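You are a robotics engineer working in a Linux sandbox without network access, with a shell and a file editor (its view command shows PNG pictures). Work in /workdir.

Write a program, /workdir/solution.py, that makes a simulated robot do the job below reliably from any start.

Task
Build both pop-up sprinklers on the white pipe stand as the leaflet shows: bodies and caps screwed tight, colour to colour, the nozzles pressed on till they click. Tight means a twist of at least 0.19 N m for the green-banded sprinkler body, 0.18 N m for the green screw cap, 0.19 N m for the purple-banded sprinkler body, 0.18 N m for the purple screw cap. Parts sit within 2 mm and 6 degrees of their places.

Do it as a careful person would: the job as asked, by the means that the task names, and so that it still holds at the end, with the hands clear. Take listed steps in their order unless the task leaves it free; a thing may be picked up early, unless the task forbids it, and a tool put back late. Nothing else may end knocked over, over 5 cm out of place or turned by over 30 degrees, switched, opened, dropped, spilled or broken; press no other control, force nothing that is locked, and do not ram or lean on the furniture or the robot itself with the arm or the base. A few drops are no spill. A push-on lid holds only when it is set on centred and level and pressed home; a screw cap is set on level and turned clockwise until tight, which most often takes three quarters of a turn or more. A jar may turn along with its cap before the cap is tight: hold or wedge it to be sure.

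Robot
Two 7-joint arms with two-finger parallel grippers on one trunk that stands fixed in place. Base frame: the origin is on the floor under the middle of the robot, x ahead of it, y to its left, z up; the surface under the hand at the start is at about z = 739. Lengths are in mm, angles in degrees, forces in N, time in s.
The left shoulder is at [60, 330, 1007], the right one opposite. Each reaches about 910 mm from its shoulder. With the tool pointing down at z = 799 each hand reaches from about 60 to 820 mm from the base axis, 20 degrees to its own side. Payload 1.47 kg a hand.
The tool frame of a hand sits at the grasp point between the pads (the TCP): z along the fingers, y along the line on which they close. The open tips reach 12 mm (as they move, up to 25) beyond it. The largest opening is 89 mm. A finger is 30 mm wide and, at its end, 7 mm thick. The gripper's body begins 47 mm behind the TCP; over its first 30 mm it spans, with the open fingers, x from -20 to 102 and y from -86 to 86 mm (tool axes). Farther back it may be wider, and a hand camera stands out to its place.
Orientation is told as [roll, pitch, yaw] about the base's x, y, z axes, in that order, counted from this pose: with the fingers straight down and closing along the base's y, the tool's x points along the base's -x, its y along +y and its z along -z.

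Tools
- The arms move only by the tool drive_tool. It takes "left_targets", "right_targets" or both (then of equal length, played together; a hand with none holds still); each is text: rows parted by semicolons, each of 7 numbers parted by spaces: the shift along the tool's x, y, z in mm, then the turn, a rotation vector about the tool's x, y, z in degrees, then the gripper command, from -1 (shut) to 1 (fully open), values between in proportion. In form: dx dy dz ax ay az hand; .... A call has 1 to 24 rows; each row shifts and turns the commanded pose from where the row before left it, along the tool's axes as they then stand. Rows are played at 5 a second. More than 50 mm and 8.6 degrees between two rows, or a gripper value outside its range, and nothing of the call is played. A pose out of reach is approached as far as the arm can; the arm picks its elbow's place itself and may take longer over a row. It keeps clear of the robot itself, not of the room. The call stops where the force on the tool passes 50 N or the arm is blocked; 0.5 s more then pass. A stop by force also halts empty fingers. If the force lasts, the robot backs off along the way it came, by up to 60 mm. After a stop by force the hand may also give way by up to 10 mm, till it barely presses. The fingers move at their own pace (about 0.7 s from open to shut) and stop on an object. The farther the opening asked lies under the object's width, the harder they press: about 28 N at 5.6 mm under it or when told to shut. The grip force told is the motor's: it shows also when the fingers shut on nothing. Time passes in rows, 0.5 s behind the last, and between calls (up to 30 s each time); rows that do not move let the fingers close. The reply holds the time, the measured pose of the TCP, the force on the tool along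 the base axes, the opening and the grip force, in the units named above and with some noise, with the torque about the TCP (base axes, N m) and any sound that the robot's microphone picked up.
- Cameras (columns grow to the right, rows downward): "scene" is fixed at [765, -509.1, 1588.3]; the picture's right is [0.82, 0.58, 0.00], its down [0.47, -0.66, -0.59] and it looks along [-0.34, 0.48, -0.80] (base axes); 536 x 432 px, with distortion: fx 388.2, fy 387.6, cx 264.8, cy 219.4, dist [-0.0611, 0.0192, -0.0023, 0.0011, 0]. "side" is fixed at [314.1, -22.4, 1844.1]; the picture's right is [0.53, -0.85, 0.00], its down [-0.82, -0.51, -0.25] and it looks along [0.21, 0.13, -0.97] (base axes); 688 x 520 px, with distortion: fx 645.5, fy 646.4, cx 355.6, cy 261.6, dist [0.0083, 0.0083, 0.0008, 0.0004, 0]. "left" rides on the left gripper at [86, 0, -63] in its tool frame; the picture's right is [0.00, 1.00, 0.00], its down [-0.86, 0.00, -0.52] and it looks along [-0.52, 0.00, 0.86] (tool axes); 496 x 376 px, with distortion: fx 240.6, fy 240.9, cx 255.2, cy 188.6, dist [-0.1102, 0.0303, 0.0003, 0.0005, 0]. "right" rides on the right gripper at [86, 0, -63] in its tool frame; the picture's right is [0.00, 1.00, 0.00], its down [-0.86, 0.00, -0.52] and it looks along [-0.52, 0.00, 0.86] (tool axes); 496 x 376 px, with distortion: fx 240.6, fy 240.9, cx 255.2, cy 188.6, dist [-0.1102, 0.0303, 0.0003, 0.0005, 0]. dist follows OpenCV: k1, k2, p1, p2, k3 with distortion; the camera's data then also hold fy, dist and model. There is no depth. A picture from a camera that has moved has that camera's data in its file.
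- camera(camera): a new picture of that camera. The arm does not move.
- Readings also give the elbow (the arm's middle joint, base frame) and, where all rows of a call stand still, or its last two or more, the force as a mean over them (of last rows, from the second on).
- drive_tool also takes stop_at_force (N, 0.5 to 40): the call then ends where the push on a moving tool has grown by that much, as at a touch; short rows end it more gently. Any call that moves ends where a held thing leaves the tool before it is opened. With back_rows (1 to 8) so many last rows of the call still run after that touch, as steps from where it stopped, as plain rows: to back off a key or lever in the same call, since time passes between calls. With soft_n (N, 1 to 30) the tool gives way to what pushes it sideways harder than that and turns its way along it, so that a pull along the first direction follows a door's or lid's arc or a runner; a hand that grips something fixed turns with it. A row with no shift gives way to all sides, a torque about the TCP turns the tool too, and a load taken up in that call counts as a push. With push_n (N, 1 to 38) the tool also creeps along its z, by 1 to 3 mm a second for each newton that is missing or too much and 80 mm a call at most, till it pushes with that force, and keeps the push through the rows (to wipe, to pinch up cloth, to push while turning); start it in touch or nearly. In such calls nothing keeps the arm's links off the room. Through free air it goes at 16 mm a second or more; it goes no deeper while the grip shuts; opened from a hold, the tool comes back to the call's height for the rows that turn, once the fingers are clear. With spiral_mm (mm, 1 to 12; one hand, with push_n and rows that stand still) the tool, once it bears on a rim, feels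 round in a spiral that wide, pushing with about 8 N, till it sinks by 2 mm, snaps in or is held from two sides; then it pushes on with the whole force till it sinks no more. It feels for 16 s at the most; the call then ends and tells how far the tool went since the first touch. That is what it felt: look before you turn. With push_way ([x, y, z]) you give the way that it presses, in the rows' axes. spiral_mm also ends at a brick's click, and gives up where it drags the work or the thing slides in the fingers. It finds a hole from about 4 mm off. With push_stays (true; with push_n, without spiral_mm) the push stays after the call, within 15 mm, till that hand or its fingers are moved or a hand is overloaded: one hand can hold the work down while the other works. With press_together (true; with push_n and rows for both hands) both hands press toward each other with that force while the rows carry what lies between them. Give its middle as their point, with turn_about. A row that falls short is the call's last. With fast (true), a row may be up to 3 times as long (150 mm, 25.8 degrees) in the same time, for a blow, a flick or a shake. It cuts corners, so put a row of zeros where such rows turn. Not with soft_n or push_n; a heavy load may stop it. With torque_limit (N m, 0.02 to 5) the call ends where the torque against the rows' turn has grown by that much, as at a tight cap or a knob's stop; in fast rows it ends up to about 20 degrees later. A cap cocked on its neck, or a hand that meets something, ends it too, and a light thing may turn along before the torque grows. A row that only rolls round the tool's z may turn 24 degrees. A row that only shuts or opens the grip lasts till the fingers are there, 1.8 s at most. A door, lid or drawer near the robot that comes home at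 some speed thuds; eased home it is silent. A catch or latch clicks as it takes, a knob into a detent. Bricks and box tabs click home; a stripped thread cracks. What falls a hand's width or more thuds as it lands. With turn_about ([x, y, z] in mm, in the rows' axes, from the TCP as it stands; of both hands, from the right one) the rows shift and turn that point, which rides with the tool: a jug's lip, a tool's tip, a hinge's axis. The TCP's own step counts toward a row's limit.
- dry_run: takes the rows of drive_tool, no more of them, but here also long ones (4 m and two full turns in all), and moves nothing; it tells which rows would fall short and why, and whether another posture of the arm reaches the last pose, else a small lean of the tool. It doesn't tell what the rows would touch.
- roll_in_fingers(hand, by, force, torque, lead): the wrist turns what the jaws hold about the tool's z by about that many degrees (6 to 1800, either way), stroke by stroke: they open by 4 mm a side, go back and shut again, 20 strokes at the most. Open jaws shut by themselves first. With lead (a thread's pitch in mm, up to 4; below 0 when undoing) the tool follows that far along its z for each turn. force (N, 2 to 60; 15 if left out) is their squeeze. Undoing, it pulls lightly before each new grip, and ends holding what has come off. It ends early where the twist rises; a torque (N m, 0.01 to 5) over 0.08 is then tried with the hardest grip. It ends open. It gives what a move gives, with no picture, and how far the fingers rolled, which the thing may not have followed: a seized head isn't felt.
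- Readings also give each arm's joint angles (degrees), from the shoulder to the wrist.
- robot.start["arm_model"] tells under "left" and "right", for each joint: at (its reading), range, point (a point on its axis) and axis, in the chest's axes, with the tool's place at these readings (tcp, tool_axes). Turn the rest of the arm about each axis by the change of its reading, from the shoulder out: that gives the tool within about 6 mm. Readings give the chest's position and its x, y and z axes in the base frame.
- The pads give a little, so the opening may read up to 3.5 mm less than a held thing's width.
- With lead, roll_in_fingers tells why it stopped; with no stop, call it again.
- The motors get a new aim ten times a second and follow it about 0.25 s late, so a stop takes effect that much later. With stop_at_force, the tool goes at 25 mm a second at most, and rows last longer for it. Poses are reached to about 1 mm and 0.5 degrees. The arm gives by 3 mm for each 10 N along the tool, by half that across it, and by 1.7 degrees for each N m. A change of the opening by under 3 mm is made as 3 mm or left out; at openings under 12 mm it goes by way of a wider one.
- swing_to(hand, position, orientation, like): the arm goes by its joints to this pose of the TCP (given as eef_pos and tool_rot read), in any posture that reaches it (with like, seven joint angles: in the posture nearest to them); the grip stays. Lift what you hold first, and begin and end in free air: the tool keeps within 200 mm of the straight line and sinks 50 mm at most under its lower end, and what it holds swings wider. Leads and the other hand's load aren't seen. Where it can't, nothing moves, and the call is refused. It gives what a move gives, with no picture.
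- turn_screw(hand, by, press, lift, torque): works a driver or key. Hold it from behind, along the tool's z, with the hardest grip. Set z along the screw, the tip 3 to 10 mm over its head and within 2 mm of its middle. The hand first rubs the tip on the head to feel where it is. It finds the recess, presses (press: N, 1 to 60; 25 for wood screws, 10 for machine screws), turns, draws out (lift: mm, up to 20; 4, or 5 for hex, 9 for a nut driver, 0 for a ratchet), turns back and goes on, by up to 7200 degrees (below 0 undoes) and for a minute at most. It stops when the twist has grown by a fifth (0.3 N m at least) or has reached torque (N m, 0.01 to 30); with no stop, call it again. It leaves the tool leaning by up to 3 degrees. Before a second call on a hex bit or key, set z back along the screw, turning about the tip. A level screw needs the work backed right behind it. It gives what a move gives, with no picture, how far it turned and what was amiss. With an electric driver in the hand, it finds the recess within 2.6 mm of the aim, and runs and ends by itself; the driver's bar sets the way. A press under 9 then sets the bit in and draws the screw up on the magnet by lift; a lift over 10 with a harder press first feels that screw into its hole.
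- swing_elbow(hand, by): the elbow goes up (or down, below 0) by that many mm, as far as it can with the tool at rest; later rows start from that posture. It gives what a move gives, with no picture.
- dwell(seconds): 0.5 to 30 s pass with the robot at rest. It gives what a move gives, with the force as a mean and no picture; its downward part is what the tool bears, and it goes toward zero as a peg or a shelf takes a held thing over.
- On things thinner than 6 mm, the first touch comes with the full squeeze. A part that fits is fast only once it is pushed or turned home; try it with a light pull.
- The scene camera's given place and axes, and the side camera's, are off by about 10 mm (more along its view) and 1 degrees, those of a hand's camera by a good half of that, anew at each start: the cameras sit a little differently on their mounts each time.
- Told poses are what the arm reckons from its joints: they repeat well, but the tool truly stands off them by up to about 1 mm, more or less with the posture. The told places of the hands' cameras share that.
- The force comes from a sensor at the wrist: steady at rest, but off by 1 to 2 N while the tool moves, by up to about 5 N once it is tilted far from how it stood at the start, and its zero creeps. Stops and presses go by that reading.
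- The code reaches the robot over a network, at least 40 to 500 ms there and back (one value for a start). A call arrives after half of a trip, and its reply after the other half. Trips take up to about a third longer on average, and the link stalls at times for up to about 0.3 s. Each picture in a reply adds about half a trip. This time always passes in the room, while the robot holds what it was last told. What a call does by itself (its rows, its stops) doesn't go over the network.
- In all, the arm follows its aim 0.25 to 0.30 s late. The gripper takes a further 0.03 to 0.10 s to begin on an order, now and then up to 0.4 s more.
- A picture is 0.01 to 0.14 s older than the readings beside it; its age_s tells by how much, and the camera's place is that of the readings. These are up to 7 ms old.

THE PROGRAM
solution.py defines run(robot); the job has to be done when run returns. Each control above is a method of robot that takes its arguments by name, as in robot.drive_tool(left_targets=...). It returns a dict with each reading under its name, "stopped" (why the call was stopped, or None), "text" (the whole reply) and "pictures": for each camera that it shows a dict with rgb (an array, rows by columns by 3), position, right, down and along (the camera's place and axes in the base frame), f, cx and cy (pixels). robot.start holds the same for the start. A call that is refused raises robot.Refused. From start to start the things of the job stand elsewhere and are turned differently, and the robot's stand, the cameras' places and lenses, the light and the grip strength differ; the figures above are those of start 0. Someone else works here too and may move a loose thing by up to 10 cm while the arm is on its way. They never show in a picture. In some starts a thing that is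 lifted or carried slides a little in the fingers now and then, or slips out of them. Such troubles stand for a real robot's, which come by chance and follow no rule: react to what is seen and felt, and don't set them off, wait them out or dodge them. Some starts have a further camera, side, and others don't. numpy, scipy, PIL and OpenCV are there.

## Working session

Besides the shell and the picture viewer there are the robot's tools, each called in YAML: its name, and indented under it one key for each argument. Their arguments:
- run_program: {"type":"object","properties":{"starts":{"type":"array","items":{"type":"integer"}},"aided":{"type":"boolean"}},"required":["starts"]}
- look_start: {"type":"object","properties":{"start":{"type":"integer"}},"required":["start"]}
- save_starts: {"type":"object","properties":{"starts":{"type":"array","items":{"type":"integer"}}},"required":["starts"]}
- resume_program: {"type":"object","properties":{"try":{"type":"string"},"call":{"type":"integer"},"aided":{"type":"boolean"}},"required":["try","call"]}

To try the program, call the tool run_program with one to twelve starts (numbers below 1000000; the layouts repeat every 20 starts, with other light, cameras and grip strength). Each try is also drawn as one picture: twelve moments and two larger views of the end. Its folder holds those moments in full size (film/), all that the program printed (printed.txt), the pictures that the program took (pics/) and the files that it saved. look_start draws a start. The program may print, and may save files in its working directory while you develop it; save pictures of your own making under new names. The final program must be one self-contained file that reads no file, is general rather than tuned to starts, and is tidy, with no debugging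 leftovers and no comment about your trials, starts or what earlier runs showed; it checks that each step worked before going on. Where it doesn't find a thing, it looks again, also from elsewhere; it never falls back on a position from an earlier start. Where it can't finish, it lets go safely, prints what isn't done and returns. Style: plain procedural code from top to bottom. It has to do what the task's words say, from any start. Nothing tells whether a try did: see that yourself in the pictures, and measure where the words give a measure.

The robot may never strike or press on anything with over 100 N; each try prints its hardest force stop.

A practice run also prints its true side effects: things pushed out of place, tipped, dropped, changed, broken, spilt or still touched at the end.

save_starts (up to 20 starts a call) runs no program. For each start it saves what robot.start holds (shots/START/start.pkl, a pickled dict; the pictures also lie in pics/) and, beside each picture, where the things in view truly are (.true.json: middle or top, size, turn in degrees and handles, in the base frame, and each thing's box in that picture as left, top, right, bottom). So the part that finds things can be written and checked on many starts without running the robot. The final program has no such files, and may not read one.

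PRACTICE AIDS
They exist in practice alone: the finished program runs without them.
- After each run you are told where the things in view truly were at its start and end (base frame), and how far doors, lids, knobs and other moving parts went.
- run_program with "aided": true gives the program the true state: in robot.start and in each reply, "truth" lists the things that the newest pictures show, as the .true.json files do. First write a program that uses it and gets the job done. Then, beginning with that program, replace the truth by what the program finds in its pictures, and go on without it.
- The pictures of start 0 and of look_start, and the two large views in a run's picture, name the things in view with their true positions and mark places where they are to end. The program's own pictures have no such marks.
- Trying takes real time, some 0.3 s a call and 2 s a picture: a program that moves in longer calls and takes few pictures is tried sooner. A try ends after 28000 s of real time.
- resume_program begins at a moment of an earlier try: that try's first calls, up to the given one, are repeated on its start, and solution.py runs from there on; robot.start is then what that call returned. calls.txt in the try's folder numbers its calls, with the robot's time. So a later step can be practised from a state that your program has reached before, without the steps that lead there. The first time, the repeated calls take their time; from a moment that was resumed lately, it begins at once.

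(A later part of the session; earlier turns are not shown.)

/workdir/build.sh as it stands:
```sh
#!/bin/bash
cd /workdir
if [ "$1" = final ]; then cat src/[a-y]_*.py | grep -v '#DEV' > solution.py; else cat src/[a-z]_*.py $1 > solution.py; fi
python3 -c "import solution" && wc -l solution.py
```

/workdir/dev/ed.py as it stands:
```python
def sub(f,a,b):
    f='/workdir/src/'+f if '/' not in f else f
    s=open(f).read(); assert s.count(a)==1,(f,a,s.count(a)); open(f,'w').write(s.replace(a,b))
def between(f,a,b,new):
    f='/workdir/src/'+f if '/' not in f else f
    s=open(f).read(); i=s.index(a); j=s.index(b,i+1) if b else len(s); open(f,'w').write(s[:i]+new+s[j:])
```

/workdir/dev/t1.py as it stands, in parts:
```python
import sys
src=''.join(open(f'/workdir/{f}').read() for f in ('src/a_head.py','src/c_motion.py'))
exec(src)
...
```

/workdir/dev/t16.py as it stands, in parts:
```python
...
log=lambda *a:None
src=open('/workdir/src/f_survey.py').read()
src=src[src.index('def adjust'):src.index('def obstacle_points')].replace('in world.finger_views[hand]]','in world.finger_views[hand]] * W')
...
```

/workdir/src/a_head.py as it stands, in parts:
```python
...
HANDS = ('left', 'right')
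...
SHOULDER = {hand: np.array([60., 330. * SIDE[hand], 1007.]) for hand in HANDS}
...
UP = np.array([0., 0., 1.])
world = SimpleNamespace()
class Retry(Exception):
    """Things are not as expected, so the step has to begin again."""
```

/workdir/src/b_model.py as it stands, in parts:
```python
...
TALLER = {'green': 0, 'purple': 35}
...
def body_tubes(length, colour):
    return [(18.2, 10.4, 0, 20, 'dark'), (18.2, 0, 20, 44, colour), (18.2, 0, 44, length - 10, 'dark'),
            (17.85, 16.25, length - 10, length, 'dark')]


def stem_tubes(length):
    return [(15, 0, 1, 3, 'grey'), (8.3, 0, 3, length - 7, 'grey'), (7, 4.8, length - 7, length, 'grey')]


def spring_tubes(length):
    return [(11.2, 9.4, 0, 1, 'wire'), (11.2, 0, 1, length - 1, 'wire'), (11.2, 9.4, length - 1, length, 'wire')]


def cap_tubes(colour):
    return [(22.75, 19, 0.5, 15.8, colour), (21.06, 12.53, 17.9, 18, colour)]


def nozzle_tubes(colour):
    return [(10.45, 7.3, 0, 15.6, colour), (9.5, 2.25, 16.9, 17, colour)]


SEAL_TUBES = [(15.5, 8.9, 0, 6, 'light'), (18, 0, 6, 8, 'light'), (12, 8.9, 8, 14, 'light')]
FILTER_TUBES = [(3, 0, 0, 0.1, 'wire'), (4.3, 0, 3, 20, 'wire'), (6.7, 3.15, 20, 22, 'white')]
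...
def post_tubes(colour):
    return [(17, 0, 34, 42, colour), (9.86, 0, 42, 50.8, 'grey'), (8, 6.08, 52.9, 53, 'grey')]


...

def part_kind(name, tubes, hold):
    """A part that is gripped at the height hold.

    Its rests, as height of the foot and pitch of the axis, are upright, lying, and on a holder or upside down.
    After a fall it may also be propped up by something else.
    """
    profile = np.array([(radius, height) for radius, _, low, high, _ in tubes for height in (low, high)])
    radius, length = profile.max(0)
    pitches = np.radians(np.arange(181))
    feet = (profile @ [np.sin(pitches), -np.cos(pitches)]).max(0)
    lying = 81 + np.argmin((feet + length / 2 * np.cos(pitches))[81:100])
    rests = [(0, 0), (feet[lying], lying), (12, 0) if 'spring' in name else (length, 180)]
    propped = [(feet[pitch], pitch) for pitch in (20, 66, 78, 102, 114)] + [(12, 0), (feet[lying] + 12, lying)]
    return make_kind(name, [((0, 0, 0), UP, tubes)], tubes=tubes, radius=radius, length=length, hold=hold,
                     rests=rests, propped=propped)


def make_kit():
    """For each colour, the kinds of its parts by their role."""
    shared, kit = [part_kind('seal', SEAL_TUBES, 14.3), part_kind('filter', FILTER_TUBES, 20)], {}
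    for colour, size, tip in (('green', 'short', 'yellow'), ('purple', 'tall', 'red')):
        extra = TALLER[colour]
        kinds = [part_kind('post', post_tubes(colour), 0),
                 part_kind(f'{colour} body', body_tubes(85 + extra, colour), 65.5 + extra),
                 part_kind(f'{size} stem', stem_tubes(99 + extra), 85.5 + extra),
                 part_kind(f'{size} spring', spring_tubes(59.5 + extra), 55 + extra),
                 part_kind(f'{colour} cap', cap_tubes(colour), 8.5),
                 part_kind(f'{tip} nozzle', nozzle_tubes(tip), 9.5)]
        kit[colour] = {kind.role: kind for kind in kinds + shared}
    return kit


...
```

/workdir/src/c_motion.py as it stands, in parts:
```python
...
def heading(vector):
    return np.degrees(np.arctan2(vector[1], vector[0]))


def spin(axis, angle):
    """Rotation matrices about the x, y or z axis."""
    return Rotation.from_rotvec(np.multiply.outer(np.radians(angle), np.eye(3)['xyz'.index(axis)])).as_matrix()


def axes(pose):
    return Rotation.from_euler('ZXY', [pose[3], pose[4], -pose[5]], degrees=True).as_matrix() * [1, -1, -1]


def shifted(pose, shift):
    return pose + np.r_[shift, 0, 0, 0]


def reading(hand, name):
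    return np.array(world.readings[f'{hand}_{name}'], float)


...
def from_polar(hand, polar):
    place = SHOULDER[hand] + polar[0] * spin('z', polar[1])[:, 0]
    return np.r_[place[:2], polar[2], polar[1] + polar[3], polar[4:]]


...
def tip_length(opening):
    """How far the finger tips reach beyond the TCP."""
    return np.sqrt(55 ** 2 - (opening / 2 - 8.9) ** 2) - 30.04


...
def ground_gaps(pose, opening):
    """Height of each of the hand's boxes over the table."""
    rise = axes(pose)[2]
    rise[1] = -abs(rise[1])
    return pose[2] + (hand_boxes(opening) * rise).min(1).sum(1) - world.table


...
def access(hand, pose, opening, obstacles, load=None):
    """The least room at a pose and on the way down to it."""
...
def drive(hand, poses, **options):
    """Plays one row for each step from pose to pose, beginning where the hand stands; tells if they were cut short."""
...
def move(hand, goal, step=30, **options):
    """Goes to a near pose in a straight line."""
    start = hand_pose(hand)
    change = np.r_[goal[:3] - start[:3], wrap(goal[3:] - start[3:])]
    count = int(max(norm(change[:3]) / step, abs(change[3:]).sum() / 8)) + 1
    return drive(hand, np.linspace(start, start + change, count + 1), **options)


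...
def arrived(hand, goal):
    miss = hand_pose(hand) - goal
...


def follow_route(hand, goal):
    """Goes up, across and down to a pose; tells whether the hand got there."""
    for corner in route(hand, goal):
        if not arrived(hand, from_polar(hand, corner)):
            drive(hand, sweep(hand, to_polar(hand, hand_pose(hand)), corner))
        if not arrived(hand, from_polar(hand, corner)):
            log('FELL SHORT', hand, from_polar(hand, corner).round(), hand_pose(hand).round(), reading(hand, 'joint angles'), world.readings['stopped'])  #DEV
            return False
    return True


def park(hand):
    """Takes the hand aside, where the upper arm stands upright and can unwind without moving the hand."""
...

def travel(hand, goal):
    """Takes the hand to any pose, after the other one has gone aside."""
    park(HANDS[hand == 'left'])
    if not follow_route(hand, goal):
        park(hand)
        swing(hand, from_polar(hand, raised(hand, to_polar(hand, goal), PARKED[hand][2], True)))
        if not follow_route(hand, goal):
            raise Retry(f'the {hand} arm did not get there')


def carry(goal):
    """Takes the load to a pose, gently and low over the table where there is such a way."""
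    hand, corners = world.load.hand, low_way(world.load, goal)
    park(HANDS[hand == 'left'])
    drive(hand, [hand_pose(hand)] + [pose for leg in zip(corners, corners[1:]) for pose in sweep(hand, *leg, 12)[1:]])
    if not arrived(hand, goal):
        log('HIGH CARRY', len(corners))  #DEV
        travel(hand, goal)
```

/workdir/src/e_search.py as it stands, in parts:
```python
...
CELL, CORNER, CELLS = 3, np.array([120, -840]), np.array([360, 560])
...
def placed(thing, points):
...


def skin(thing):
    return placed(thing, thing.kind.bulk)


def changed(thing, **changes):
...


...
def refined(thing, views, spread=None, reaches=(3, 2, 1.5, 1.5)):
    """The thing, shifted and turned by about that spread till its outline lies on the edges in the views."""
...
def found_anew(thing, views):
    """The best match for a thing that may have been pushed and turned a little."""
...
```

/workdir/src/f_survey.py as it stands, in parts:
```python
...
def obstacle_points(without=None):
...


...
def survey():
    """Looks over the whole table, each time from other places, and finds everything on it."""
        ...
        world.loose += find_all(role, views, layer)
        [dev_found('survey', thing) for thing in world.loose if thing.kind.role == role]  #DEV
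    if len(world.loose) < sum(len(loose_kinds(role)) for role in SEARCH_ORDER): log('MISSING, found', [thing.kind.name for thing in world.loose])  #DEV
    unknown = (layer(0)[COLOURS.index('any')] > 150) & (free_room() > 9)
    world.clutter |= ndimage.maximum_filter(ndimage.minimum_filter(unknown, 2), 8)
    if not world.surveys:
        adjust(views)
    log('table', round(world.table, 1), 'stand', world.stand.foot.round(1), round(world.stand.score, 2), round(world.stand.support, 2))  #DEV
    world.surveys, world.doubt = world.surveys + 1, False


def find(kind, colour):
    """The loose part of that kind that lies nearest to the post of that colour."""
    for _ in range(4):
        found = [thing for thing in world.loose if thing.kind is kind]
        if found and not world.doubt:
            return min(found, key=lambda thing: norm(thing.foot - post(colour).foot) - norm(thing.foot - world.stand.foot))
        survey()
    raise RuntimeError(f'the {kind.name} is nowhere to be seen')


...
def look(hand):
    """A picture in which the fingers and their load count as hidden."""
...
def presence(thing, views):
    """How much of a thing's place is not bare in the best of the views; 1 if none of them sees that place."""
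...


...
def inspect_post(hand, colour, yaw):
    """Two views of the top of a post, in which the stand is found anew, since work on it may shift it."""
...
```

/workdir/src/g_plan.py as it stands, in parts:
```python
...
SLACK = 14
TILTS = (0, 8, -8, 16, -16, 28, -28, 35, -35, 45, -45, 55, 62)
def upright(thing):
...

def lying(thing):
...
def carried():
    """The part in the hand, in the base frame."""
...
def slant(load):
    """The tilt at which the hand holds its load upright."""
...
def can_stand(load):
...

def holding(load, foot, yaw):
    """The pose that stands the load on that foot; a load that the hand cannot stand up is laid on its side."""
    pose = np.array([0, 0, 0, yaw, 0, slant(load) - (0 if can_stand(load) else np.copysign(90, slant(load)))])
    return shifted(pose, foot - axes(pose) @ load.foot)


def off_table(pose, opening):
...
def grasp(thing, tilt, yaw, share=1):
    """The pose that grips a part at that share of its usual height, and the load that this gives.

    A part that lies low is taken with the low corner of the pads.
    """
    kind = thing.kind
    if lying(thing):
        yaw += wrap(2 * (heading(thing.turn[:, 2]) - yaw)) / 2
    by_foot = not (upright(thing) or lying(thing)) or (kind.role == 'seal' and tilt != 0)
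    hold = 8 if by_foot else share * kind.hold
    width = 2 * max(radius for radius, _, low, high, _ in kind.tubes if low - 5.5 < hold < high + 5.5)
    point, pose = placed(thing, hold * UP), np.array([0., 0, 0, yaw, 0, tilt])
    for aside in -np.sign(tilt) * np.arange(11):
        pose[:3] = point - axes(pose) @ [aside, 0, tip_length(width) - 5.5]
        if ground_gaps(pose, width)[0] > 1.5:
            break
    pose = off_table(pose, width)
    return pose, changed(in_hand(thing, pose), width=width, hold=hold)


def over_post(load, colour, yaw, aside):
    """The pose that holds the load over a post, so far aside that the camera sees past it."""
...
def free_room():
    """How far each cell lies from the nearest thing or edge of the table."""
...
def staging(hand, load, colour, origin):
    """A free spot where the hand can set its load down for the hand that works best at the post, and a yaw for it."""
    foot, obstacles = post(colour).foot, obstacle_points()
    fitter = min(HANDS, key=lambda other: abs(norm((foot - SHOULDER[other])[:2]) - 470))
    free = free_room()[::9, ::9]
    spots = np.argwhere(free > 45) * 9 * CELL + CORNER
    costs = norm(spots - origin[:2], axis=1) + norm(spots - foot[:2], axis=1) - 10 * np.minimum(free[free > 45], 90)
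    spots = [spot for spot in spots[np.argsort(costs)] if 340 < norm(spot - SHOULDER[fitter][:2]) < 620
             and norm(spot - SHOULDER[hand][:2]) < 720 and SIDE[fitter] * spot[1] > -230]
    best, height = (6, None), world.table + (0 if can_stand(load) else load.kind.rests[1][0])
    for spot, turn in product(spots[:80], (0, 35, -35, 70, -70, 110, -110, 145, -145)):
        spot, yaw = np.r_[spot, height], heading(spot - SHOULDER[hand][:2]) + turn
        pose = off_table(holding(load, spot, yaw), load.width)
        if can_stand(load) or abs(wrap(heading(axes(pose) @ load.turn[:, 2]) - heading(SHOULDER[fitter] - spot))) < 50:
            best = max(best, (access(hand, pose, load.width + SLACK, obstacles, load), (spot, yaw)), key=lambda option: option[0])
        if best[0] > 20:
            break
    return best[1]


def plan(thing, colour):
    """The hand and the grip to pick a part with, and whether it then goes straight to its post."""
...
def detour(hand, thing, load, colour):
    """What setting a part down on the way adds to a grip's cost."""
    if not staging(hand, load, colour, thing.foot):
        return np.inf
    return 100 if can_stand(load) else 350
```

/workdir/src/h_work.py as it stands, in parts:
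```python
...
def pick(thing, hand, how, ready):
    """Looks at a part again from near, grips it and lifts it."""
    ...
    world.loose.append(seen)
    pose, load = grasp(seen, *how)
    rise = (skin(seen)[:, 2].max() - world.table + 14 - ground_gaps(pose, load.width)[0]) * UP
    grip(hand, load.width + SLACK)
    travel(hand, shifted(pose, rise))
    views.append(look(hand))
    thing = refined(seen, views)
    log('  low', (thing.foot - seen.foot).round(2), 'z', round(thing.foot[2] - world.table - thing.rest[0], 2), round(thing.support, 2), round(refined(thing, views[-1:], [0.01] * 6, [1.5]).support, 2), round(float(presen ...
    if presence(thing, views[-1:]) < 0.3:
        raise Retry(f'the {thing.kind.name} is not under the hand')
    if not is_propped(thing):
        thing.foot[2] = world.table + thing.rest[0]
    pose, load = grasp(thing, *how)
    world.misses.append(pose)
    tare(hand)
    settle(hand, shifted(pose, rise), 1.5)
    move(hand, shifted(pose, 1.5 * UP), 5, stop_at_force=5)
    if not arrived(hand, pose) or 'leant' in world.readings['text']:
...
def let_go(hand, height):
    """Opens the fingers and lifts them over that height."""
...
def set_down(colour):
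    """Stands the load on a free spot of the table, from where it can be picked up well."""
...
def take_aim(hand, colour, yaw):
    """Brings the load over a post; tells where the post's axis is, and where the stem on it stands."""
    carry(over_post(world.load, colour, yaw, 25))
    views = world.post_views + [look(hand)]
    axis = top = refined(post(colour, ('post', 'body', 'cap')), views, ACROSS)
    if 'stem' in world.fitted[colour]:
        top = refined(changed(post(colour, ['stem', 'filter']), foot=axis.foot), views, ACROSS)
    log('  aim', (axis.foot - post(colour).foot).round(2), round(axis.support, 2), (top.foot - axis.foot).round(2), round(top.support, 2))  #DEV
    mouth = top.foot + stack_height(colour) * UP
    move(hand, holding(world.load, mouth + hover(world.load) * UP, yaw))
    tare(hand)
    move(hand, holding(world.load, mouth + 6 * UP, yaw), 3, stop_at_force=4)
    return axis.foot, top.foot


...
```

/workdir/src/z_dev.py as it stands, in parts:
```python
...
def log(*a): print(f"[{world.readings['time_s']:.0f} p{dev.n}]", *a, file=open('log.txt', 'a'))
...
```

```bash
cd /workdir && cat > /tmp/e.py <<'EOF'
exec(open('/workdir/dev/ed.py').read())
sub('h_work.py',"    if presence(thing, views[-1:]) < 0.3:\n","    if presence(thing, views[-1:]) < 0.3 or refined(thing, views[-1:], reaches=[1.5]).support < 0.25:\n")
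sub('h_work.py',"""    carry(over_post(world.load, colour, yaw, 25))
    views = world.post_views + [look(hand)]
""","""    world.post_views = world.post_views or inspect_post(hand, colour, yaw)
    carry(over_post(world.load, colour, yaw, 25))
    views, world.post_views = world.post_views + [look(hand)], []
    if norm(skin(found_anew(world.stand, views[-1:])) - skin(world.stand), axis=1).mean() > 3:
        raise Retry('the stand has shifted')
""")
sub('f_survey.py',"    world.surveys, world.doubt = world.surveys + 1, False","    world.surveys, world.doubt, world.post_views = world.surveys + 1, False, []")
EOF
python3 /tmp/e.py; grep -n -A30 'RETRY the seal has left' runs/022_start60/log.txt | grep -v 'survey \(holder\|yellow\|red\|green\|purple\|filter\)' | cut -c1-150 | head -30
cat > dev/h_flip.py <<'EOF'


def tumble(thing, quarters):
    """Practice only: lays a part on its side, or on its head."""
    for q in range(quarters):
        best = None
        for hand, tilt, turn in product(HANDS, (45, -45, 55, -35), (0, 180) if lying(thing) else range(0, 360, 30)):
            pose, load = grasp(thing, tilt, heading(thing.turn[:, 2]) + turn)
            if access(hand, pose, load.width + SLACK, obstacle_points(thing)) < 5: continue
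            t2 = tilt - 90 * np.sign(tilt)
            rest = thing.kind.rests[q + 1]
            if abs(np.degrees(np.arccos((axes(np.r_[0, 0, 0, 0, 0, t2]) @ load.turn)[2, 2])) - rest[1]) > 20: continue
            free = free_room()[::9, ::9]; spots = np.argwhere(free > 55) * 9 * CELL + CORNER
            for spot in sorted(spots, key=lambda s: abs(norm(s - SHOULDER[hand][:2]) - 500) + norm(s - thing.foot[:2]) / 2)[:10]:
                for dy in (0, 60, -60, 110, -110):
                    p = np.r_[0, 0, 0, heading(spot - SHOULDER[hand][:2]) + dy, 0, t2]
                    p = off_table(shifted(p, np.r_[spot, world.table + rest[0]] - axes(p) @ load.foot), load.width)
                    if best is None and access(hand, p, load.width + SLACK, obstacle_points(thing)) > 5: best = hand, (tilt, pose[3], 1), p, rest
            if best: break
        if not best: log('no tumble'); return
        hand, how, p, rest = best
        pick(thing, hand, how, False)
        carry(shifted(p, 25 * UP)); move(hand, shifted(p, 1 * UP), 3, stop_at_force=3)
        thing = carried(); thing = changed(thing, rest=rest, turn=spin('z', heading(thing.turn[:, 2])) @ spin('y', rest[1]))
        thing.foot[2] = world.table + rest[0]
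        world.loose.append(thing); let_go(hand, skin(thing)[:, 2].max())
        log('TUMBLED', thing.kind.name, rest, thing.foot.round())


def fit_part(colour, role):
    if role != 'body' or colour != 'green': return
    survey()
    jobs = [('green', 'nozzle', 1), ('purple', 'nozzle', 2), ('green', 'cap', 2), ('green', 'seal', 2), ('purple', 'cap', 1)]
    for colour, role, quarters in jobs:
        try:
            thing = find(world.kit[colour][role], colour)
            tumble(thing, quarters)
        except Retry as reason:
            log('TUMBLE RETRY', reason)
        world.doubt = True
        for k in range(7):
            try:
                if world.doubt: survey()
                if not world.load:
                    odd = [t for t in world.loose if t.kind.role == role and not upright(t)]
                    if not odd: log('RECOVERED', role); break
                    hand, how, ready = plan(odd[0], colour)
                    pick(odd[0], hand, how, False)
                set_down(colour)
            except Retry as reason:
                log('RETRY', reason)
    survey()
EOF
./build.sh dev/h_flip.py
```

```text
184:[1577 p113] RETRY the seal has left the fingers
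185-[1589 p114]   TRUTH wiper seal [403.0, 73.0, 739.0] 175.0 180 [732.0, 746.0]
190-[1681 p125]    survey seal [403.  74. 738.] 180 score 0.35 0.81 1.24 err 1.2 
195-[1681 p125] table 731.3 stand [500.9  84.5 731.1] 0.18 0.8
196-[1681 p125] PLAN seal [403.  74. 745.] 477 ('right', (-28.0, 186.35572334683962, 1), False)
197-[1709 p127]   near (0.96, 'filter')
198-[1709 p127]    close seal [403.  73. 738.] 180 score 0.56 0.75 1.2 err 0.5 
199-[1717 p128]   low [ 0.14 -0.14  0.11] z 0.26 0.64 0.44 1.0
200-[1722 p128]   gripped 35.2 36 [   0.19   -0.19    0.47 -360.01   -0.09    0.2 ] [0.  0.  0.1 0.  0.  0. ] [ 0.2 -0.  -0.2]
201-[1723 p129]   load [0.  0.4 0.1 1.8] [0.38] [0.38] 0.3 35.2
202-[1736 p130]   load [-3.6  3.2 -0.1  0. ] [0.73] [0.56] -0.6 35.2
203-[1740 p130]   set down [-0.3  0.2  6.7] [-0.2 -0.1  2.5]
204-[1743 p130] PLAN seal [ 444. -138.  757.] 236 ('right', (62.0, 351.51154184907307, 1), False)
205-[1763 p131]   TRUTH wiper seal [464.0, -145.0, 739.0] 1.0 0 [732.0, 746.0]
206-[1769 p132]   near (0.0, 'seal')
207-[1769 p132] RETRY the seal is not where it was
212-[1871 p144]    survey seal [ 465. -144.  738.] 0 score 0.82 0.89 1.63 err 1.4 
1791 solution.py
```

run_program:
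  starts: [48,49,74]
  aided: true

```text
start 48: the program ran to its end; ended at 1525 s after 771 calls; force stops 0; side effects: none; picture: runs/023_start48/film.png
truly, at the start (base frame, mm): white pipe stand middle [458.0, 99.0, 762.0], turned -90.0 degrees; short riser stem middle [642.0, 138.0, 785.0], turned 82.0 degrees; short riser spring middle [400.0, 344.0, 766.0], turned -143.0 degrees; wiper seal middle [278.0, 324.0, 743.0], turned 5.0 degrees; nozzle filter middle [333.0, 196.0, 747.0], turned -118.0 degrees; tall riser stem middle [278.0, 104.0, 803.0], turned -175.0 degrees; tall riser spring middle [379.0, -273.0, 795.0], turned -95.0 degrees; wiper seal middle [509.0, -137.0, 743.0], turned -145.0 degrees; nozzle filter middle [282.0, -376.0, 747.0], turned -114.0 degrees; green-banded sprinkler body middle [478.0, 477.0, 755.0], turned 172.0 degrees; green screw cap middle [463.0, 395.0, 745.0], turned 130.0 degrees; yellow spray nozzle middle [277.0, 151.0, 744.0], turned -170.0 degrees; purple-banded sprinkler body middle [560.0, -325.0, 755.0], turned -83.0 degrees; purple screw cap middle [424.0, -87.0, 745.0], turned -111.0 degrees; red spray nozzle middle [324.0, 91.0, 744.0], turned -26.0 degrees; wooden parts holder middle [381.0, -243.0, 755.0], turned -95.0 degrees
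truly, at the end (base frame, mm): white pipe stand middle [458.0, 99.0, 762.0], turned -90.0 degrees; short riser stem middle [642.0, 138.0, 785.0], turned 82.0 degrees; short riser spring middle [400.0, 344.0, 766.0], turned -143.0 degrees; wiper seal middle [476.0, 559.0, 743.0], turned 116.0 degrees; nozzle filter middle [333.0, 196.0, 747.0], turned -118.0 degrees; tall riser stem middle [278.0, 104.0, 803.0], turned -175.0 degrees; tall riser spring middle [379.0, -273.0, 795.0], turned -95.0 degrees; wiper seal middle [509.0, -137.0, 743.0], turned -145.0 degrees; nozzle filter middle [282.0, -376.0, 747.0], turned -114.0 degrees; green-banded sprinkler body middle [478.0, 477.0, 755.0], turned 172.0 degrees; green screw cap middle [525.0, 348.0, 745.0], turned 173.0 degrees; yellow spray nozzle middle [553.0, 78.0, 744.0], turned 129.0 degrees; purple-banded sprinkler body middle [560.0, -325.0, 755.0], turned -83.0 degrees; purple screw cap middle [310.0, -112.0, 745.0], turned -123.0 degrees; red spray nozzle middle [58.0, -149.0, 56.0], turned 115.0 degrees; wooden parts holder middle [323.0, 427.0, 755.0], turned -89.0 degrees
solution.py:1751: RuntimeWarning: invalid value encountered in arccos
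  if abs(np.degrees(np.arccos((axes(np.r_[0, 0, 0, 0, 0, t2]) @ load.turn)[2, 2])) - rest[1]) > 20: continue
Both sprinklers are built.

start 49: the program ran to its end; ended at 1548 s after 809 calls; force stops 0; side effects: none; picture: runs/023_start49/film.png
truly, at the start (base frame, mm): white pipe stand middle [553.0, 222.0, 759.0], turned -81.0 degrees; short riser stem middle [411.0, 402.0, 782.0], turned -17.0 degrees; short riser spring middle [282.0, 417.0, 763.0], turned 149.0 degrees; wiper seal middle [494.0, 420.0, 740.0], turned -147.0 degrees; nozzle filter middle [318.0, 258.0, 744.0], turned 71.0 degrees; tall riser stem middle [611.0, 30.0, 800.0], turned -178.0 degrees; tall riser spring middle [482.0, -223.0, 792.0], turned -70.0 degrees; wiper seal middle [655.0, -32.0, 740.0], turned -170.0 degrees; nozzle filter middle [640.0, -62.0, 744.0], turned -178.0 degrees; green-banded sprinkler body middle [513.0, 554.0, 751.0], turned 49.0 degrees; green screw cap middle [391.0, 255.0, 742.0], turned 33.0 degrees; yellow spray nozzle middle [420.0, 497.0, 741.0], turned 30.0 degrees; purple-banded sprinkler body middle [649.0, -150.0, 751.0], turned 79.0 degrees; purple screw cap middle [761.0, -18.0, 742.0], turned 112.0 degrees; red spray nozzle middle [704.0, 161.0, 741.0], turned 5.0 degrees; wooden parts holder middle [472.0, -194.0, 752.0], turned -70.0 degrees
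truly, at the end (base frame, mm): white pipe stand middle [553.0, 222.0, 759.0], turned -81.0 degrees; short riser stem middle [411.0, 402.0, 782.0], turned -17.0 degrees; short riser spring middle [282.0, 417.0, 763.0], turned 149.0 degrees; wiper seal middle [560.0, 433.0, 740.0], turned 169.0 degrees; nozzle filter middle [318.0, 258.0, 744.0], turned 71.0 degrees; tall riser stem middle [611.0, 30.0, 800.0], turned -178.0 degrees; tall riser spring middle [482.0, -223.0, 792.0], turned -70.0 degrees; wiper seal middle [655.0, -32.0, 740.0], turned -170.0 degrees; nozzle filter middle [640.0, -62.0, 744.0], turned -178.0 degrees; green-banded sprinkler body middle [513.0, 554.0, 751.0], turned 49.0 degrees; green screw cap middle [445.0, 645.0, 742.0], turned 153.0 degrees; yellow spray nozzle middle [635.0, 510.0, 741.0], turned 78.0 degrees; purple-banded sprinkler body middle [649.0, -150.0, 751.0], turned 79.0 degrees; purple screw cap middle [467.0, -29.0, 742.0], turned 118.0 degrees; red spray nozzle middle [620.0, 196.0, 741.0], turned 137.0 degrees; wooden parts holder middle [343.0, 537.0, 752.0], turned -78.0 degrees
Both sprinklers are built.

start 74: the program ran to its end; ended at 2284 s after 1085 calls; force stops 0; side effects: none; picture: runs/023_start74/film.png
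truly, at the start (base frame, mm): white pipe stand middle [574.0, 239.0, 776.0], turned -83.0 degrees; short riser stem middle [711.0, 277.0, 799.0], turned 54.0 degrees; short riser spring middle [514.0, 578.0, 779.0], turned -98.0 degrees; wiper seal middle [408.0, 229.0, 756.0], turned 52.0 degrees; nozzle filter middle [563.0, 437.0, 760.0], turned -47.0 degrees; tall riser stem middle [608.0, -171.0, 816.0], turned 13.0 degrees; tall riser spring middle [489.0, -168.0, 809.0], turned -68.0 degrees; wiper seal middle [452.0, -270.0, 756.0], turned -97.0 degrees; nozzle filter middle [382.0, 84.0, 760.0], turned -33.0 degrees; green-banded sprinkler body middle [544.0, 497.0, 768.0], turned 177.0 degrees; green screw cap middle [758.0, 153.0, 758.0], turned 24.0 degrees; yellow spray nozzle middle [412.0, 397.0, 758.0], turned -139.0 degrees; purple-banded sprinkler body middle [780.0, -144.0, 768.0], turned 44.0 degrees; purple screw cap middle [616.0, 42.0, 758.0], turned 61.0 degrees; red spray nozzle middle [769.0, 70.0, 758.0], turned 9.0 degrees; wooden parts holder middle [478.0, -140.0, 768.0], turned -68.0 degrees
truly, at the end (base frame, mm): white pipe stand middle [574.0, 239.0, 776.0], turned -83.0 degrees; short riser stem middle [711.0, 277.0, 799.0], turned 54.0 degrees; short riser spring middle [514.0, 578.0, 779.0], turned -98.0 degrees; wiper seal middle [406.0, 228.0, 756.0], turned 60.0 degrees; nozzle filter middle [563.0, 437.0, 760.0], turned -47.0 degrees; tall riser stem middle [608.0, -171.0, 816.0], turned 13.0 degrees; tall riser spring middle [489.0, -168.0, 809.0], turned -68.0 degrees; wiper seal middle [452.0, -270.0, 756.0], turned -97.0 degrees; nozzle filter middle [382.0, 84.0, 760.0], turned -33.0 degrees; green-banded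 sprinkler body middle [544.0, 497.0, 768.0], turned 177.0 degrees; green screw cap middle [499.0, 22.0, 758.0], turned 21.0 degrees; yellow spray nozzle middle [428.0, 630.0, 758.0], turned 28.0 degrees; purple-banded sprinkler body middle [780.0, -144.0, 768.0], turned 44.0 degrees; purple screw cap middle [471.0, 186.0, 758.0], turned -4.0 degrees; red spray nozzle middle [398.0, 4.0, 758.0], turned 126.0 degrees; wooden parts holder middle [430.0, 516.0, 768.0], turned -86.0 degrees
solution.py:1751: RuntimeWarning: invalid value encountered in arccos
  if abs(np.degrees(np.arccos((axes(np.r_[0, 0, 0, 0, 0, t2]) @ load.turn)[2, 2])) - rest[1]) > 20: continue
Both sprinklers are built.
```

```bash
cd /workdir && for s in 48 49 74; do echo == $s; grep 'TUMBLE\|PLAN\|RETRY\|RECOV\|no tumble\|MISSING\|TRUTH \(red\|yel\|green scr\|purple scr\|wiper\)\|survey.*\] \(180\|90\|81\|20\|66\|78\|102\|114\) score' runs/023_start$s/log.txt | grep -v 'survey.*body' | sed 's/\([0-9]\)\.[0-9]\{4,\}/\1/g; s/spray //; s/screw //; s/\.0\b//g; s/MISSING.*/MISSING/' | cut -c1-100; done | head -150
```

```text
== 48
[214 p20] TUMBLED yellow nozzle (10.45, 90) [525. 132. 746.]
[227 p21]   TRUTH yellow nozzle [526, 137, 746] 177 90 [734, 759]
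[321 p32]    survey yellow nozzle [525. 137. 746.] 90 score 0.77 0.63 1.57 err 0.6 
[321 p32] PLAN yellow nozzle [517. 137. 746.] 359 ('left', (0, 178, 1), False)
[362 p34] RETRY the yellow nozzle lies otherwise than it seemed
[362 p34] PLAN yellow nozzle [525. 125. 746.] 218 ('left', (55, 265, 1), False)
[449 p39] RECOVERED nozzle
[457 p40]   TRUTH yellow nozzle [553, 78, 744] 129 0 [736, 753]
[500 p43] TUMBLED red nozzle (10.45, 90) [309. -84. 746.]
[507 p44]   TRUTH red nozzle [304, -88, 746] 150 90 [734, 758]
[550 p47] TUMBLED red nozzle (17, 180) [ 282. -165.  753.]
[563 p48]   TRUTH red nozzle [58, -149, 56] 115 90 [44, 69]
[659 p59] MISSING
[659 p59] RECOVERED nozzle
[731 p63] TUMBLED green cap (22.75, 90) [553. 376. 758.]
[731 p63] no tumble
[740 p64]   TRUTH green cap [561, 376, 759] -85 90 [727, 792]
[833 p75]    survey green cap [561. 375. 758.] 90 score 0.61 0.82 1.74 err 0.7 
[833 p75] MISSING
[833 p75] PLAN green cap [553. 375. 758.] 211 ('left', (-35, 5, 1), False)
[913 p80] RECOVERED cap
[926 p81]   TRUTH green cap [525, 348, 745] 173 0 [736, 754]
[971 p84] TUMBLED seal (16, 81) [498. 565. 753.]
[971 p84] no tumble
[980 p85]   TRUTH wiper seal [476, 559, 743] 116 0 [736, 750]
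[1073 p96] MISSING
[1073 p96] RECOVERED seal
[1145 p100] TUMBLED purple cap (22.75, 90) [ 309. -111.  758.]
[1158 p101]   TRUTH purple cap [316, -110, 759] -91 90 [727, 791]
[1255 p112]    survey purple cap [ 316. -111.  759.] 90 score 0.76 0.8 1.6 err 0.7 
[1255 p112] MISSING
[1255 p112] PLAN purple cap [ 325. -111.  759.] 214 ('left', (55, 358, 1), False)
[1307 p114] RETRY the purple cap lies otherwise than it seemed
[1307 p114] PLAN purple cap [ 308. -111.  758.] 214 ('left', (-35, -0, 1), False)
[1388 p119] RECOVERED cap
[1403 p120]   TRUTH purple cap [310, -112, 745] -123 0 [736, 754]
[1496 p131] MISSING
== 49
[171 p20] TUMBLE RETRY the yellow nozzle has left the fingers
[181 p21]   TRUTH yellow nozzle [396, 547, 743] -5 90 [731, 755]
[270 p32]    survey yellow nozzle [397. 547. 742.] 90 score 0.77 0.76 1.7 err 0.7 
[270 p32] PLAN yellow nozzle [396. 538. 742.] 297 ('left', (-35, 85, 1), False)
[325 p35]   TRUTH yellow nozzle [447, 483, 743] -175 90 [729, 758]
[325 p35] RETRY the yellow nozzle is not under the hand
[325 p35] PLAN yellow nozzle [395. 538. 743.] 305 ('left', (-35, 84, 1), False)
[366 p37] RETRY the yellow nozzle is not where it was
[460 p49]    survey yellow nozzle [447. 483. 743.] 90 score 0.66 0.71 1.52 err 0.4 
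[460 p49] PLAN yellow nozzle [448. 475. 743.] 225 ('left', (-28, 94, 1), False)
[534 p54] RECOVERED nozzle
[544 p55]   TRUTH yellow nozzle [624, 472, 743] 54 90 [731, 755]
[581 p58] TUMBLED red nozzle (10.45, 90) [633. 212. 743.]
[581 p58] no tumble
[591 p59]   TRUTH red nozzle [620, 196, 741] 137 0 [733, 750]
[685 p70]    survey yellow nozzle [624. 473. 743.] 90 score 0.79 0.8 1.71 err 1 
[685 p70] PLAN yellow nozzle [631. 468. 743.] 294 ('left', (-28, 146, 0.7), False)
[760 p75] RECOVERED nozzle
[770 p76]   TRUTH yellow nozzle [635, 510, 741] 78 180 [733, 750]
[806 p79] TUMBLE RETRY the left arm did not get aside
[808 p79] RETRY the left arm did not get aside
[810 p79] RETRY the left arm did not get aside
[913 p91]    survey yellow nozzle [635. 511. 741.] 180 score 0.66 0.9 1.78 err 0.8 
[913 p91] MISSING
[959 p92] RECOVERED cap
[968 p93]   TRUTH green cap [445, 645, 742] 153 0 [733, 751]
[1002 p96] TUMBLED seal (16, 81) [579. 430. 750.]
[1002 p96] no tumble
[1011 p97]   TRUTH wiper seal [560, 433, 740] 169 0 [733, 747]
[1104 p108]    survey yellow nozzle [635. 511. 741.] 180 score 0.69 0.85 1.76 err 0.9 
[1104 p108] RECOVERED seal
[1187 p112] TUMBLED purple cap (22.75, 90) [443.  -3. 756.]
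[1198 p113]   TRUTH purple cap [436, -8, 756] 109 90 [729, 782]
[1291 p124]    survey purple cap [436.  -8. 756.] 90 score 0.7 0.74 1.63 err 0.6 
[1291 p124]    survey yellow nozzle [635. 511. 741.] 180 score 0.65 0.91 1.8 err 0.7 
[1291 p124] PLAN purple cap [428. -11. 756.] 212 ('right', (-35, 19, 1), False)
[1341 p126] RETRY the purple cap lies otherwise than it seemed
[1341 p126] PLAN purple cap [445.  -5. 756.] 211 ('right', (55, 19, 1), False)
[1419 p131] RECOVERED cap
[1433 p132]   TRUTH purple cap [467, -29, 742] 118 0 [733, 751]
[1526 p143]    survey yellow nozzle [635. 511. 741.] 180 score 0.63 0.83 1.74 err 0.9 
== 74
[222 p20] TUMBLED yellow nozzle (10.45, 90) [443. 646. 759.]
[233 p21]   TRUTH yellow nozzle [428, 630, 758] 28 0 [749, 766]
[336 p32] RECOVERED nozzle
[412 p36] TUMBLED red nozzle (10.45, 90) [471.  24. 759.]
[430 p37]   TRUTH red nozzle [476, 16, 760] -126 90 [747, 772]
[476 p40] TUMBLED red nozzle (17, 180) [417. -30. 766.]
[492 p41]   TRUTH red nozzle [417, -31, 758] -132 180 [749, 766]
[601 p52]    survey red nozzle [417. -30. 757.] 180 score 0.64 0.77 1.62 err 0.7 
[601 p52] PLAN red nozzle [417. -30. 766.] 461 ('left', (55, 304, 1), False)
[678 p57] PLAN red nozzle [444.  -3. 769.] 215 ('right', (55, 319, 1), False)
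[714 p58]   TRUTH red nozzle [423, 21, 758] -148 180 [749, 766]
[721 p59] RETRY the red nozzle is not where it was
[844 p71]    survey red nozzle [423.  22. 757.] 180 score 0.69 0.77 1.68 err 1.1 
[844 p71] PLAN red nozzle [423.  22. 766.] 461 ('right', (55, 33, 1), False)
[922 p76] PLAN red nozzle [444.  24. 769.] 213 ('left', (55, 7, 1), False)
[973 p77]   TRUTH red nozzle [411, 23, 758] 177 180 [749, 766]
[980 p78] RETRY the red nozzle is not where it was
[1095 p90]    survey red nozzle [411.  24. 757.] 180 score 0.67 0.77 1.73 err 1 
[1095 p90] PLAN red nozzle [411.  24. 766.] 461 ('right', (55, 419, 1), False)
[1167 p95] PLAN red nozzle [444.  24. 768.] 215 ('left', (55, 7, 1), False)
[1217 p96]   TRUTH red nozzle [414, 15, 758] 169 180 [749, 766]
[1224 p97] RETRY the red nozzle is not where it was
[1338 p109]    survey red nozzle [414.  16. 758.] 180 score 0.64 0.76 1.6 err 0.6 
[1338 p109] PLAN red nozzle [414.  16. 766.] 460 ('right', (55, 54, 1), False)
[1430 p115]   TRUTH red nozzle [398, 4, 758] 126 180 [749, 766]
[1480 p118] TUMBLED green cap (22.75, 90) [660. 213. 772.]
[1480 p118] no tumble
[1491 p119]   TRUTH green cap [656, 202, 772] -161 90 [744, 801]
[1597 p130]    survey green cap [656. 202. 772.] 90 score 0.56 0.79 1.64 err 0.3 
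[1597 p130]    survey red nozzle [398.   4. 757.] 180 score 0.71 0.76 1.62 err 0.2 
[1597 p130] PLAN green cap [653. 211. 772.] 219 ('left', (-35, -71, 1), False)
[1699 p135] RECOVERED cap
[1709 p136]   TRUTH green cap [499, 22, 758] 21 0 [749, 767]
[1739 p139] TUMBLE RETRY the seal has left the fingers
[1862 p151]    survey red nozzle [398.   4. 757.] 180 score 0.72 0.78 1.69 err 0.2 
[1862 p151] RECOVERED seal
[1928 p155] TUMBLED purple cap (22.75, 90) [552. -58. 772.]
[1940 p156]   TRUTH purple cap [555, -49, 772] 162 90 [743, 801]
[2046 p167]    survey purple cap [555. -49. 771.] 90 score 0.54 0.81 1.67 err 0.4 
[2046 p167]    survey red nozzle [398.   4. 758.] 180 score 0.7 0.78 1.62 err 0.2 
[2046 p167] PLAN purple cap [552. -57. 771.] 216 ('right', (-35, 72, 1), False)
[2140 p172] RECOVERED cap
[2159 p173]   TRUTH purple cap [471, 186, 758] -4 0 [749, 767]
[2264 p184]    survey red nozzle [398.   4. 757.] 180 score 0.71 0.77 1.64 err 0.3 
```

```bash
cd /workdir && grep -n -B8 -A8 'TUMBLE RETRY the left arm' runs/023_start49/log.txt | cut -c1-260; grep -h FELL runs/02[0-3]*/log.txt | cut -c1-200
```

```text
119-[776 p77]   near (0.93, 'short spring')
120-[776 p77]    close green cap [391. 256. 742.] 0 score 0.61 0.84 1.63 err 0.6 
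121-[785 p78]   low [-0.06 -0.12 -0.2 ] z -0.01 0.88 0.98 1.0
122-[792 p78]   gripped 45.6 45.5 [  -0.22   -0.36    0.37 -360.14    0.     -0.1 ] [-0.3  1.   0.   0.   0.   0. ] [ 0.2 -0.   0.2]
123-[793 p79]   load [-0.2  0.4  0.   0.1] [0.95] [0.94] -0.1 45.6
124-[804 p79] HIGH CARRY 29
125-[805 p79] FELL SHORT left [460.  18. 916. -46.  -0. -30.] [461.  19. 820. -46.  -0. -30.] [175.4 -83.2 -89.   76.2 -69.2 118.7  29.7] None
126-[806 p79] FELL SHORT left [461.  19. 916. -46.  -0. -30.] [463.  21. 840. -46.  -0. -30.] [175.6 -81.4 -88.   75.  -67.6 120.2  29.9] None
127:[806 p79] TUMBLE RETRY the left arm did not get aside
128-[807 p79] FELL SHORT left [463.  21. 916. -46.  -0. -30.] [463.  22. 858. -45.  -1. -29.] [175.  -78.5 -88.9  75.1 -64.7 119.7  29.7] None
129-[808 p79] FELL SHORT left [463.  22. 916. -45.  -1. -29.] [465.  23. 870. -45.  -1. -29.] [175.4 -77.4 -88.4  74.  -64.  120.7  29.4] None
130-[808 p79] RETRY the left arm did not get aside
131-[809 p79] FELL SHORT left [465.  23. 916. -45.  -1. -29.] [465.  25. 881. -45.  -1. -29.] [175.4 -76.4 -88.   73.2 -63.1 121.6  29.6] None
132-[810 p79] FELL SHORT left [465.  25. 916. -45.  -1. -29.] [467.  26. 893. -44.  -1. -29.] [175.5 -75.4 -87.6  72.2 -62.4 122.2  29.6] None
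133-[810 p79] RETRY the left arm did not get aside
134-[819 p80]   load [ 0.9 -1.1  0.  -4. ] [0.48] [0.45] 0.9 45.6
135-[826 p81]   load [-0.6 -0.1  0.  -0.3] [0.48] [0.48] -1.1 45.6
[291 p27] FELL SHORT left [ 610.  530. 1070.   15.    0.    0.] [526. 430. 996.  15.   0.  -0.] [-20.8   0.7   8.9 111.2  -0.4  68.5   3.2] stopped in row 1 (left hand): the held thing left the tool; 
[2342 p159] FELL SHORT right [ 660. -110. 1070.   -0.    0.    0.] [ 664. -130. 1071.   -1.    0.   -0.] [175.7 -58.2 -94.4  36.7 -66.2 112.4  37. ] None
[2174 p145] FELL SHORT left [ 660.  110. 1070.    0.    0.    0.] [ 663.  125. 1068.    1.   -0.    0.] [175.2 -58.3 -94.2  38.3 -66.1 111.8  37.9] None
[805 p79] FELL SHORT left [460.  18. 916. -46.  -0. -30.] [461.  19. 820. -46.  -0. -30.] [175.4 -83.2 -89.   76.2 -69.2 118.7  29.7] None
[806 p79] FELL SHORT left [461.  19. 916. -46.  -0. -30.] [463.  21. 840. -46.  -0. -30.] [175.6 -81.4 -88.   75.  -67.6 120.2  29.9] None
[807 p79] FELL SHORT left [463.  21. 916. -46.  -0. -30.] [463.  22. 858. -45.  -1. -29.] [175.  -78.5 -88.9  75.1 -64.7 119.7  29.7] None
[808 p79] FELL SHORT left [463.  22. 916. -45.  -1. -29.] [465.  23. 870. -45.  -1. -29.] [175.4 -77.4 -88.4  74.  -64.  120.7  29.4] None
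[809 p79] FELL SHORT left [465.  23. 916. -45.  -1. -29.] [465.  25. 881. -45.  -1. -29.] [175.4 -76.4 -88.   73.2 -63.1 121.6  29.6] None
[810 p79] FELL SHORT left [465.  25. 916. -45.  -1. -29.] [467.  26. 893. -44.  -1. -29.] [175.5 -75.4 -87.6  72.2 -62.4 122.2  29.6] None
```

```bash
cd /workdir && python3 - <<'EOF'
import glob,pickle,numpy as np
for d in sorted(glob.glob('runs/022*')+glob.glob('runs/021_start7[0489]')):
    s=''
    for f in sorted(glob.glob(d+'/v*.pkl'))[:200]:
        v=pickle.load(open(f,'rb')); q=v['last'][v['hand']+'_joint angles']
        a=abs(q[0]); c='.' if a<90 else '-' if a<120 else '+' if a<150 else '*' if a<170 else '#'
        if v['load'] and a>=120: c={'+':'a','*':'b','#':'C'}[c]
        s+=c
    print(d[-2:],s)
EOF
```

```text
70 ........................................................................................................................................................................................................
74 ........................................................................................................................................................-....................
78 ............................................................................................................................................................
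79 ............................................................................................................................................................................
60 ...........................-..................................-.........................................................................................................................................
65 .....................................................................................................................................................................
67 ...............................................................................................b**..................................................**-+......+.........................................
68 .............................................................................................................................................................
69 .................................................................................................................................................-+--............
71 .............................................................+-+++a-+-.-***b---+-....-++.-..............-.-.+++a.-.-....-a-+.....-+.-----+......-.......................................................
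```

```bash
cd /workdir && cat > /tmp/e.py <<'EOF'
exec(open('/workdir/dev/ed.py').read())
sub('b_model.py','''def part_kind(name, tubes, hold):
    """A part that is gripped at the height hold.

    Its rests, as height of the foot and pitch of the axis, are upright, lying, and on a holder or upside down.
''','''def part_kind(name, tubes, holds):
    """A part, with the heights at which it is gripped when it is upright, lying and upside down.

    Its rests, as height of the foot and pitch of the axis, are upright, lying, and on a holder or upside down.
''')
sub('b_model.py','length=length, hold=hold,','length=length, holds=holds,')
between('b_model.py',"    shared, kit = [","        kit[colour] =","""    shared, kit = [part_kind('seal', SEAL_TUBES, (14.3, 8, 8)), part_kind('filter', FILTER_TUBES, (20, 20, 6))], {}
    for colour, size, tip in (('green', 'short', 'yellow'), ('purple', 'tall', 'red')):
        extra = TALLER[colour]
        kinds = [part_kind('post', post_tubes(colour), ()),
                 part_kind(f'{colour} body', body_tubes(85 + extra, colour), (65.5 + extra, 65.5 + extra, 8)),
                 part_kind(f'{size} stem', stem_tubes(99 + extra), (85.5 + extra, 85.5 + extra, 8)),
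                 part_kind(f'{size} spring', spring_tubes(59.5 + extra), (55 + extra, 55 + extra, 8)),
                 part_kind(f'{colour} cap', cap_tubes(colour), (8.5, 16, 2)),
                 part_kind(f'{tip} nozzle', nozzle_tubes(tip), (9.5, 17, -1))]
""")
between('g_plan.py',"    by_foot = not","    width = 2","""    from_above = upright(thing) and (kind.role != 'seal' or tilt == 0)
    hold = share * kind.holds[0 if from_above else 1 if lying(thing) else 2]
""")
sub('g_plan.py',"""    return 100 if can_stand(load) else 350
""","""    fall = -ground_gaps(holding(load, resting_height(load) * UP, 0), load.width)[0]
    return (100 if can_stand(load) else 350) + 20 * max(fall, 0)
""")
sub('g_plan.py',"""    best, height = (6, None), world.table + (0 if can_stand(load) else load.kind.rests[1][0])
""","""    best = 6, None
""")
sub('g_plan.py',"np.r_[spot, height]","np.r_[spot, resting_height(load)]")
sub('g_plan.py',"def holding(",'''def resting_height(load):
    return world.table + load.kind.rests[not can_stand(load)][0]


def holding(''')
sub('h_work.py',"""    thing = changed(thing, rest=rest, turn=spin('z', heading(thing.turn[:, 2])) @ spin('y', rest[1]))
""","""    thing = changed(thing, rest=rest, foot=np.r_[thing.foot[:2], spot[2]],
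                    turn=spin('z', heading(thing.turn[:, 2])) @ spin('y', rest[1]))
""")
sub('c_motion.py',"""        if not arrived(hand, from_polar(hand, corner)):
            drive(hand, sweep""","""        for _ in range(4):
            if not arrived(hand, from_polar(hand, corner)):
                drive(hand, sweep""")
sub('c_motion.py',"def travel(",'''def wound_up(hand):
    """Whether the shoulder's first joint has crept near its limit."""
    return abs(reading(hand, 'joint angles')[0]) > 135


def travel(''')
sub('c_motion.py',"""    if not follow_route(hand, goal):
        park(hand)""","""    if not follow_route(hand, goal) or wound_up(hand):
        log('UNWIND', reading(hand, 'joint angles'))  #DEV
        park(hand)""")
sub('c_motion.py',"""    if not arrived(hand, goal):
        log('HIGH""","""    if not arrived(hand, goal) or wound_up(hand):
        log('HIGH""")
EOF
python3 /tmp/e.py; cat > dev/t38.py <<'EOF'
exec(open('/workdir/dev/off.py').read())
world.table=0; K=make_kit()['green']
for role in ('nozzle','cap','seal','filter','spring','stem'):
    k=K[role]
    for rest in k.rests[1:]:
        th=SimpleNamespace(kind=k,rest=rest,foot=rest[0]*UP,turn=spin('y',rest[1])); o=[]
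        for tilt,yaw in product(TILTS,(0,180) if lying(th) else (0,)):
            p,ld=grasp(th,tilt,yaw)
            if (lying(th) and can_stand(ld)) or (rest[1]==180 and abs(slant(ld))<156):
                fall=-ground_gaps(holding(ld,resting_height(ld)*UP,0),ld.width)[0]
                L=np.linspace(0,k.length,int(k.length*10)); P=placed(ld,np.outer(L,UP)); full=[any(abs(2*t[0]-ld.width)<.1 and t[2]<=l<=t[3] for t in k.tubes) for l in L]
                c=((abs(P[:,0])<14)&(P[:,2]<tip_length(ld.width))&full).sum()/10
                o.append(f'{tilt}:{fall:.1f}/{c}')
        print(role,rest[1],*o)
EOF
python3 dev/t38.py
```

```text
nozzle 90 28:8.6/10.3 -28:8.1/10.3 35:7.6/8.2 -35:7.2/8.2 45:5.6/6.4 -45:5.3/6.4 55:3.0/5.3 62:0.7/4.8
nozzle 180 28:7.2/5.2 -28:5.8/5.2 35:6.8/5.7 -35:5.6/5.7 45:5.8/6.8 -45:4.8/6.8 55:4.3/8.6 62:3.0/10.7
cap 90 28:1.6/11.5 -28:0.3/11.5 35:1.2/9.4 -35:0.0/9.4 45:0.3/7.6 -45:-0.8/7.6 55:-1.2/6.5 62:-2.5/6.0
cap 180 28:-5.1/7.7 -28:-6.5/7.7 35:-5.5/8.2 -35:-5.9/8.2 45:-5.8/9.3 -45:-5.4/9.3 55:-6.8/11.1 62:-7.9/13.2
seal 81 16:9.7/2.0 -16:8.3/2.0 28:9.1/2.0 -28:7.9/2.0 35:8.4/2.0 -35:7.3/2.0 45:7.0/2.0 -45:6.1/2.0 55:5.1/2.0 62:3.5/2.0
seal 180 28:9.6/2.0 -28:8.3/2.0 35:8.6/2.0 -35:7.4/2.0 45:6.5/2.0 -45:5.4/2.0 55:3.7/2.0 62:1.3/2.0
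filter 82 16:6.6/2.0 -16:5.2/2.0 28:5.0/2.0 -28:3.7/2.0 35:3.5/2.0 -35:2.3/2.0 45:0.9/2.0 -45:-0.2/2.0 55:-2.4/2.0 62:-5.0/2.0
filter 180 28:13.8/9.2 -28:12.4/9.2 35:13.4/9.7 -35:13.0/9.7 45:13.1/10.8 -45:13.5/10.8 55:12.1/12.6 62:11.0/14.7
spring 90 28:-31.2/16.2 -28:-30.8/16.2 35:-31.2/14.1 -35:-31.6/14.1 45:-33.1/12.3 -45:-32.7/12.3 55:-35.6/11.2 62:-37.8/10.8
spring 0
stem 94 28:-58.6/17.8 -28:-60.0/17.7 35:-59.4/15.3 -35:-60.7/14.6 45:-61.2/13.7 -45:-62.3/12.7 55:-63.8/13.4 62:-65.9/13.0
stem 180 28:2.4/2.0 -28:1.1/2.0 35:2.1/2.0 -35:0.8/2.0 45:1.1/2.0 -45:0.0/2.0 55:-0.4/2.0 62:-1.7/2.0
```

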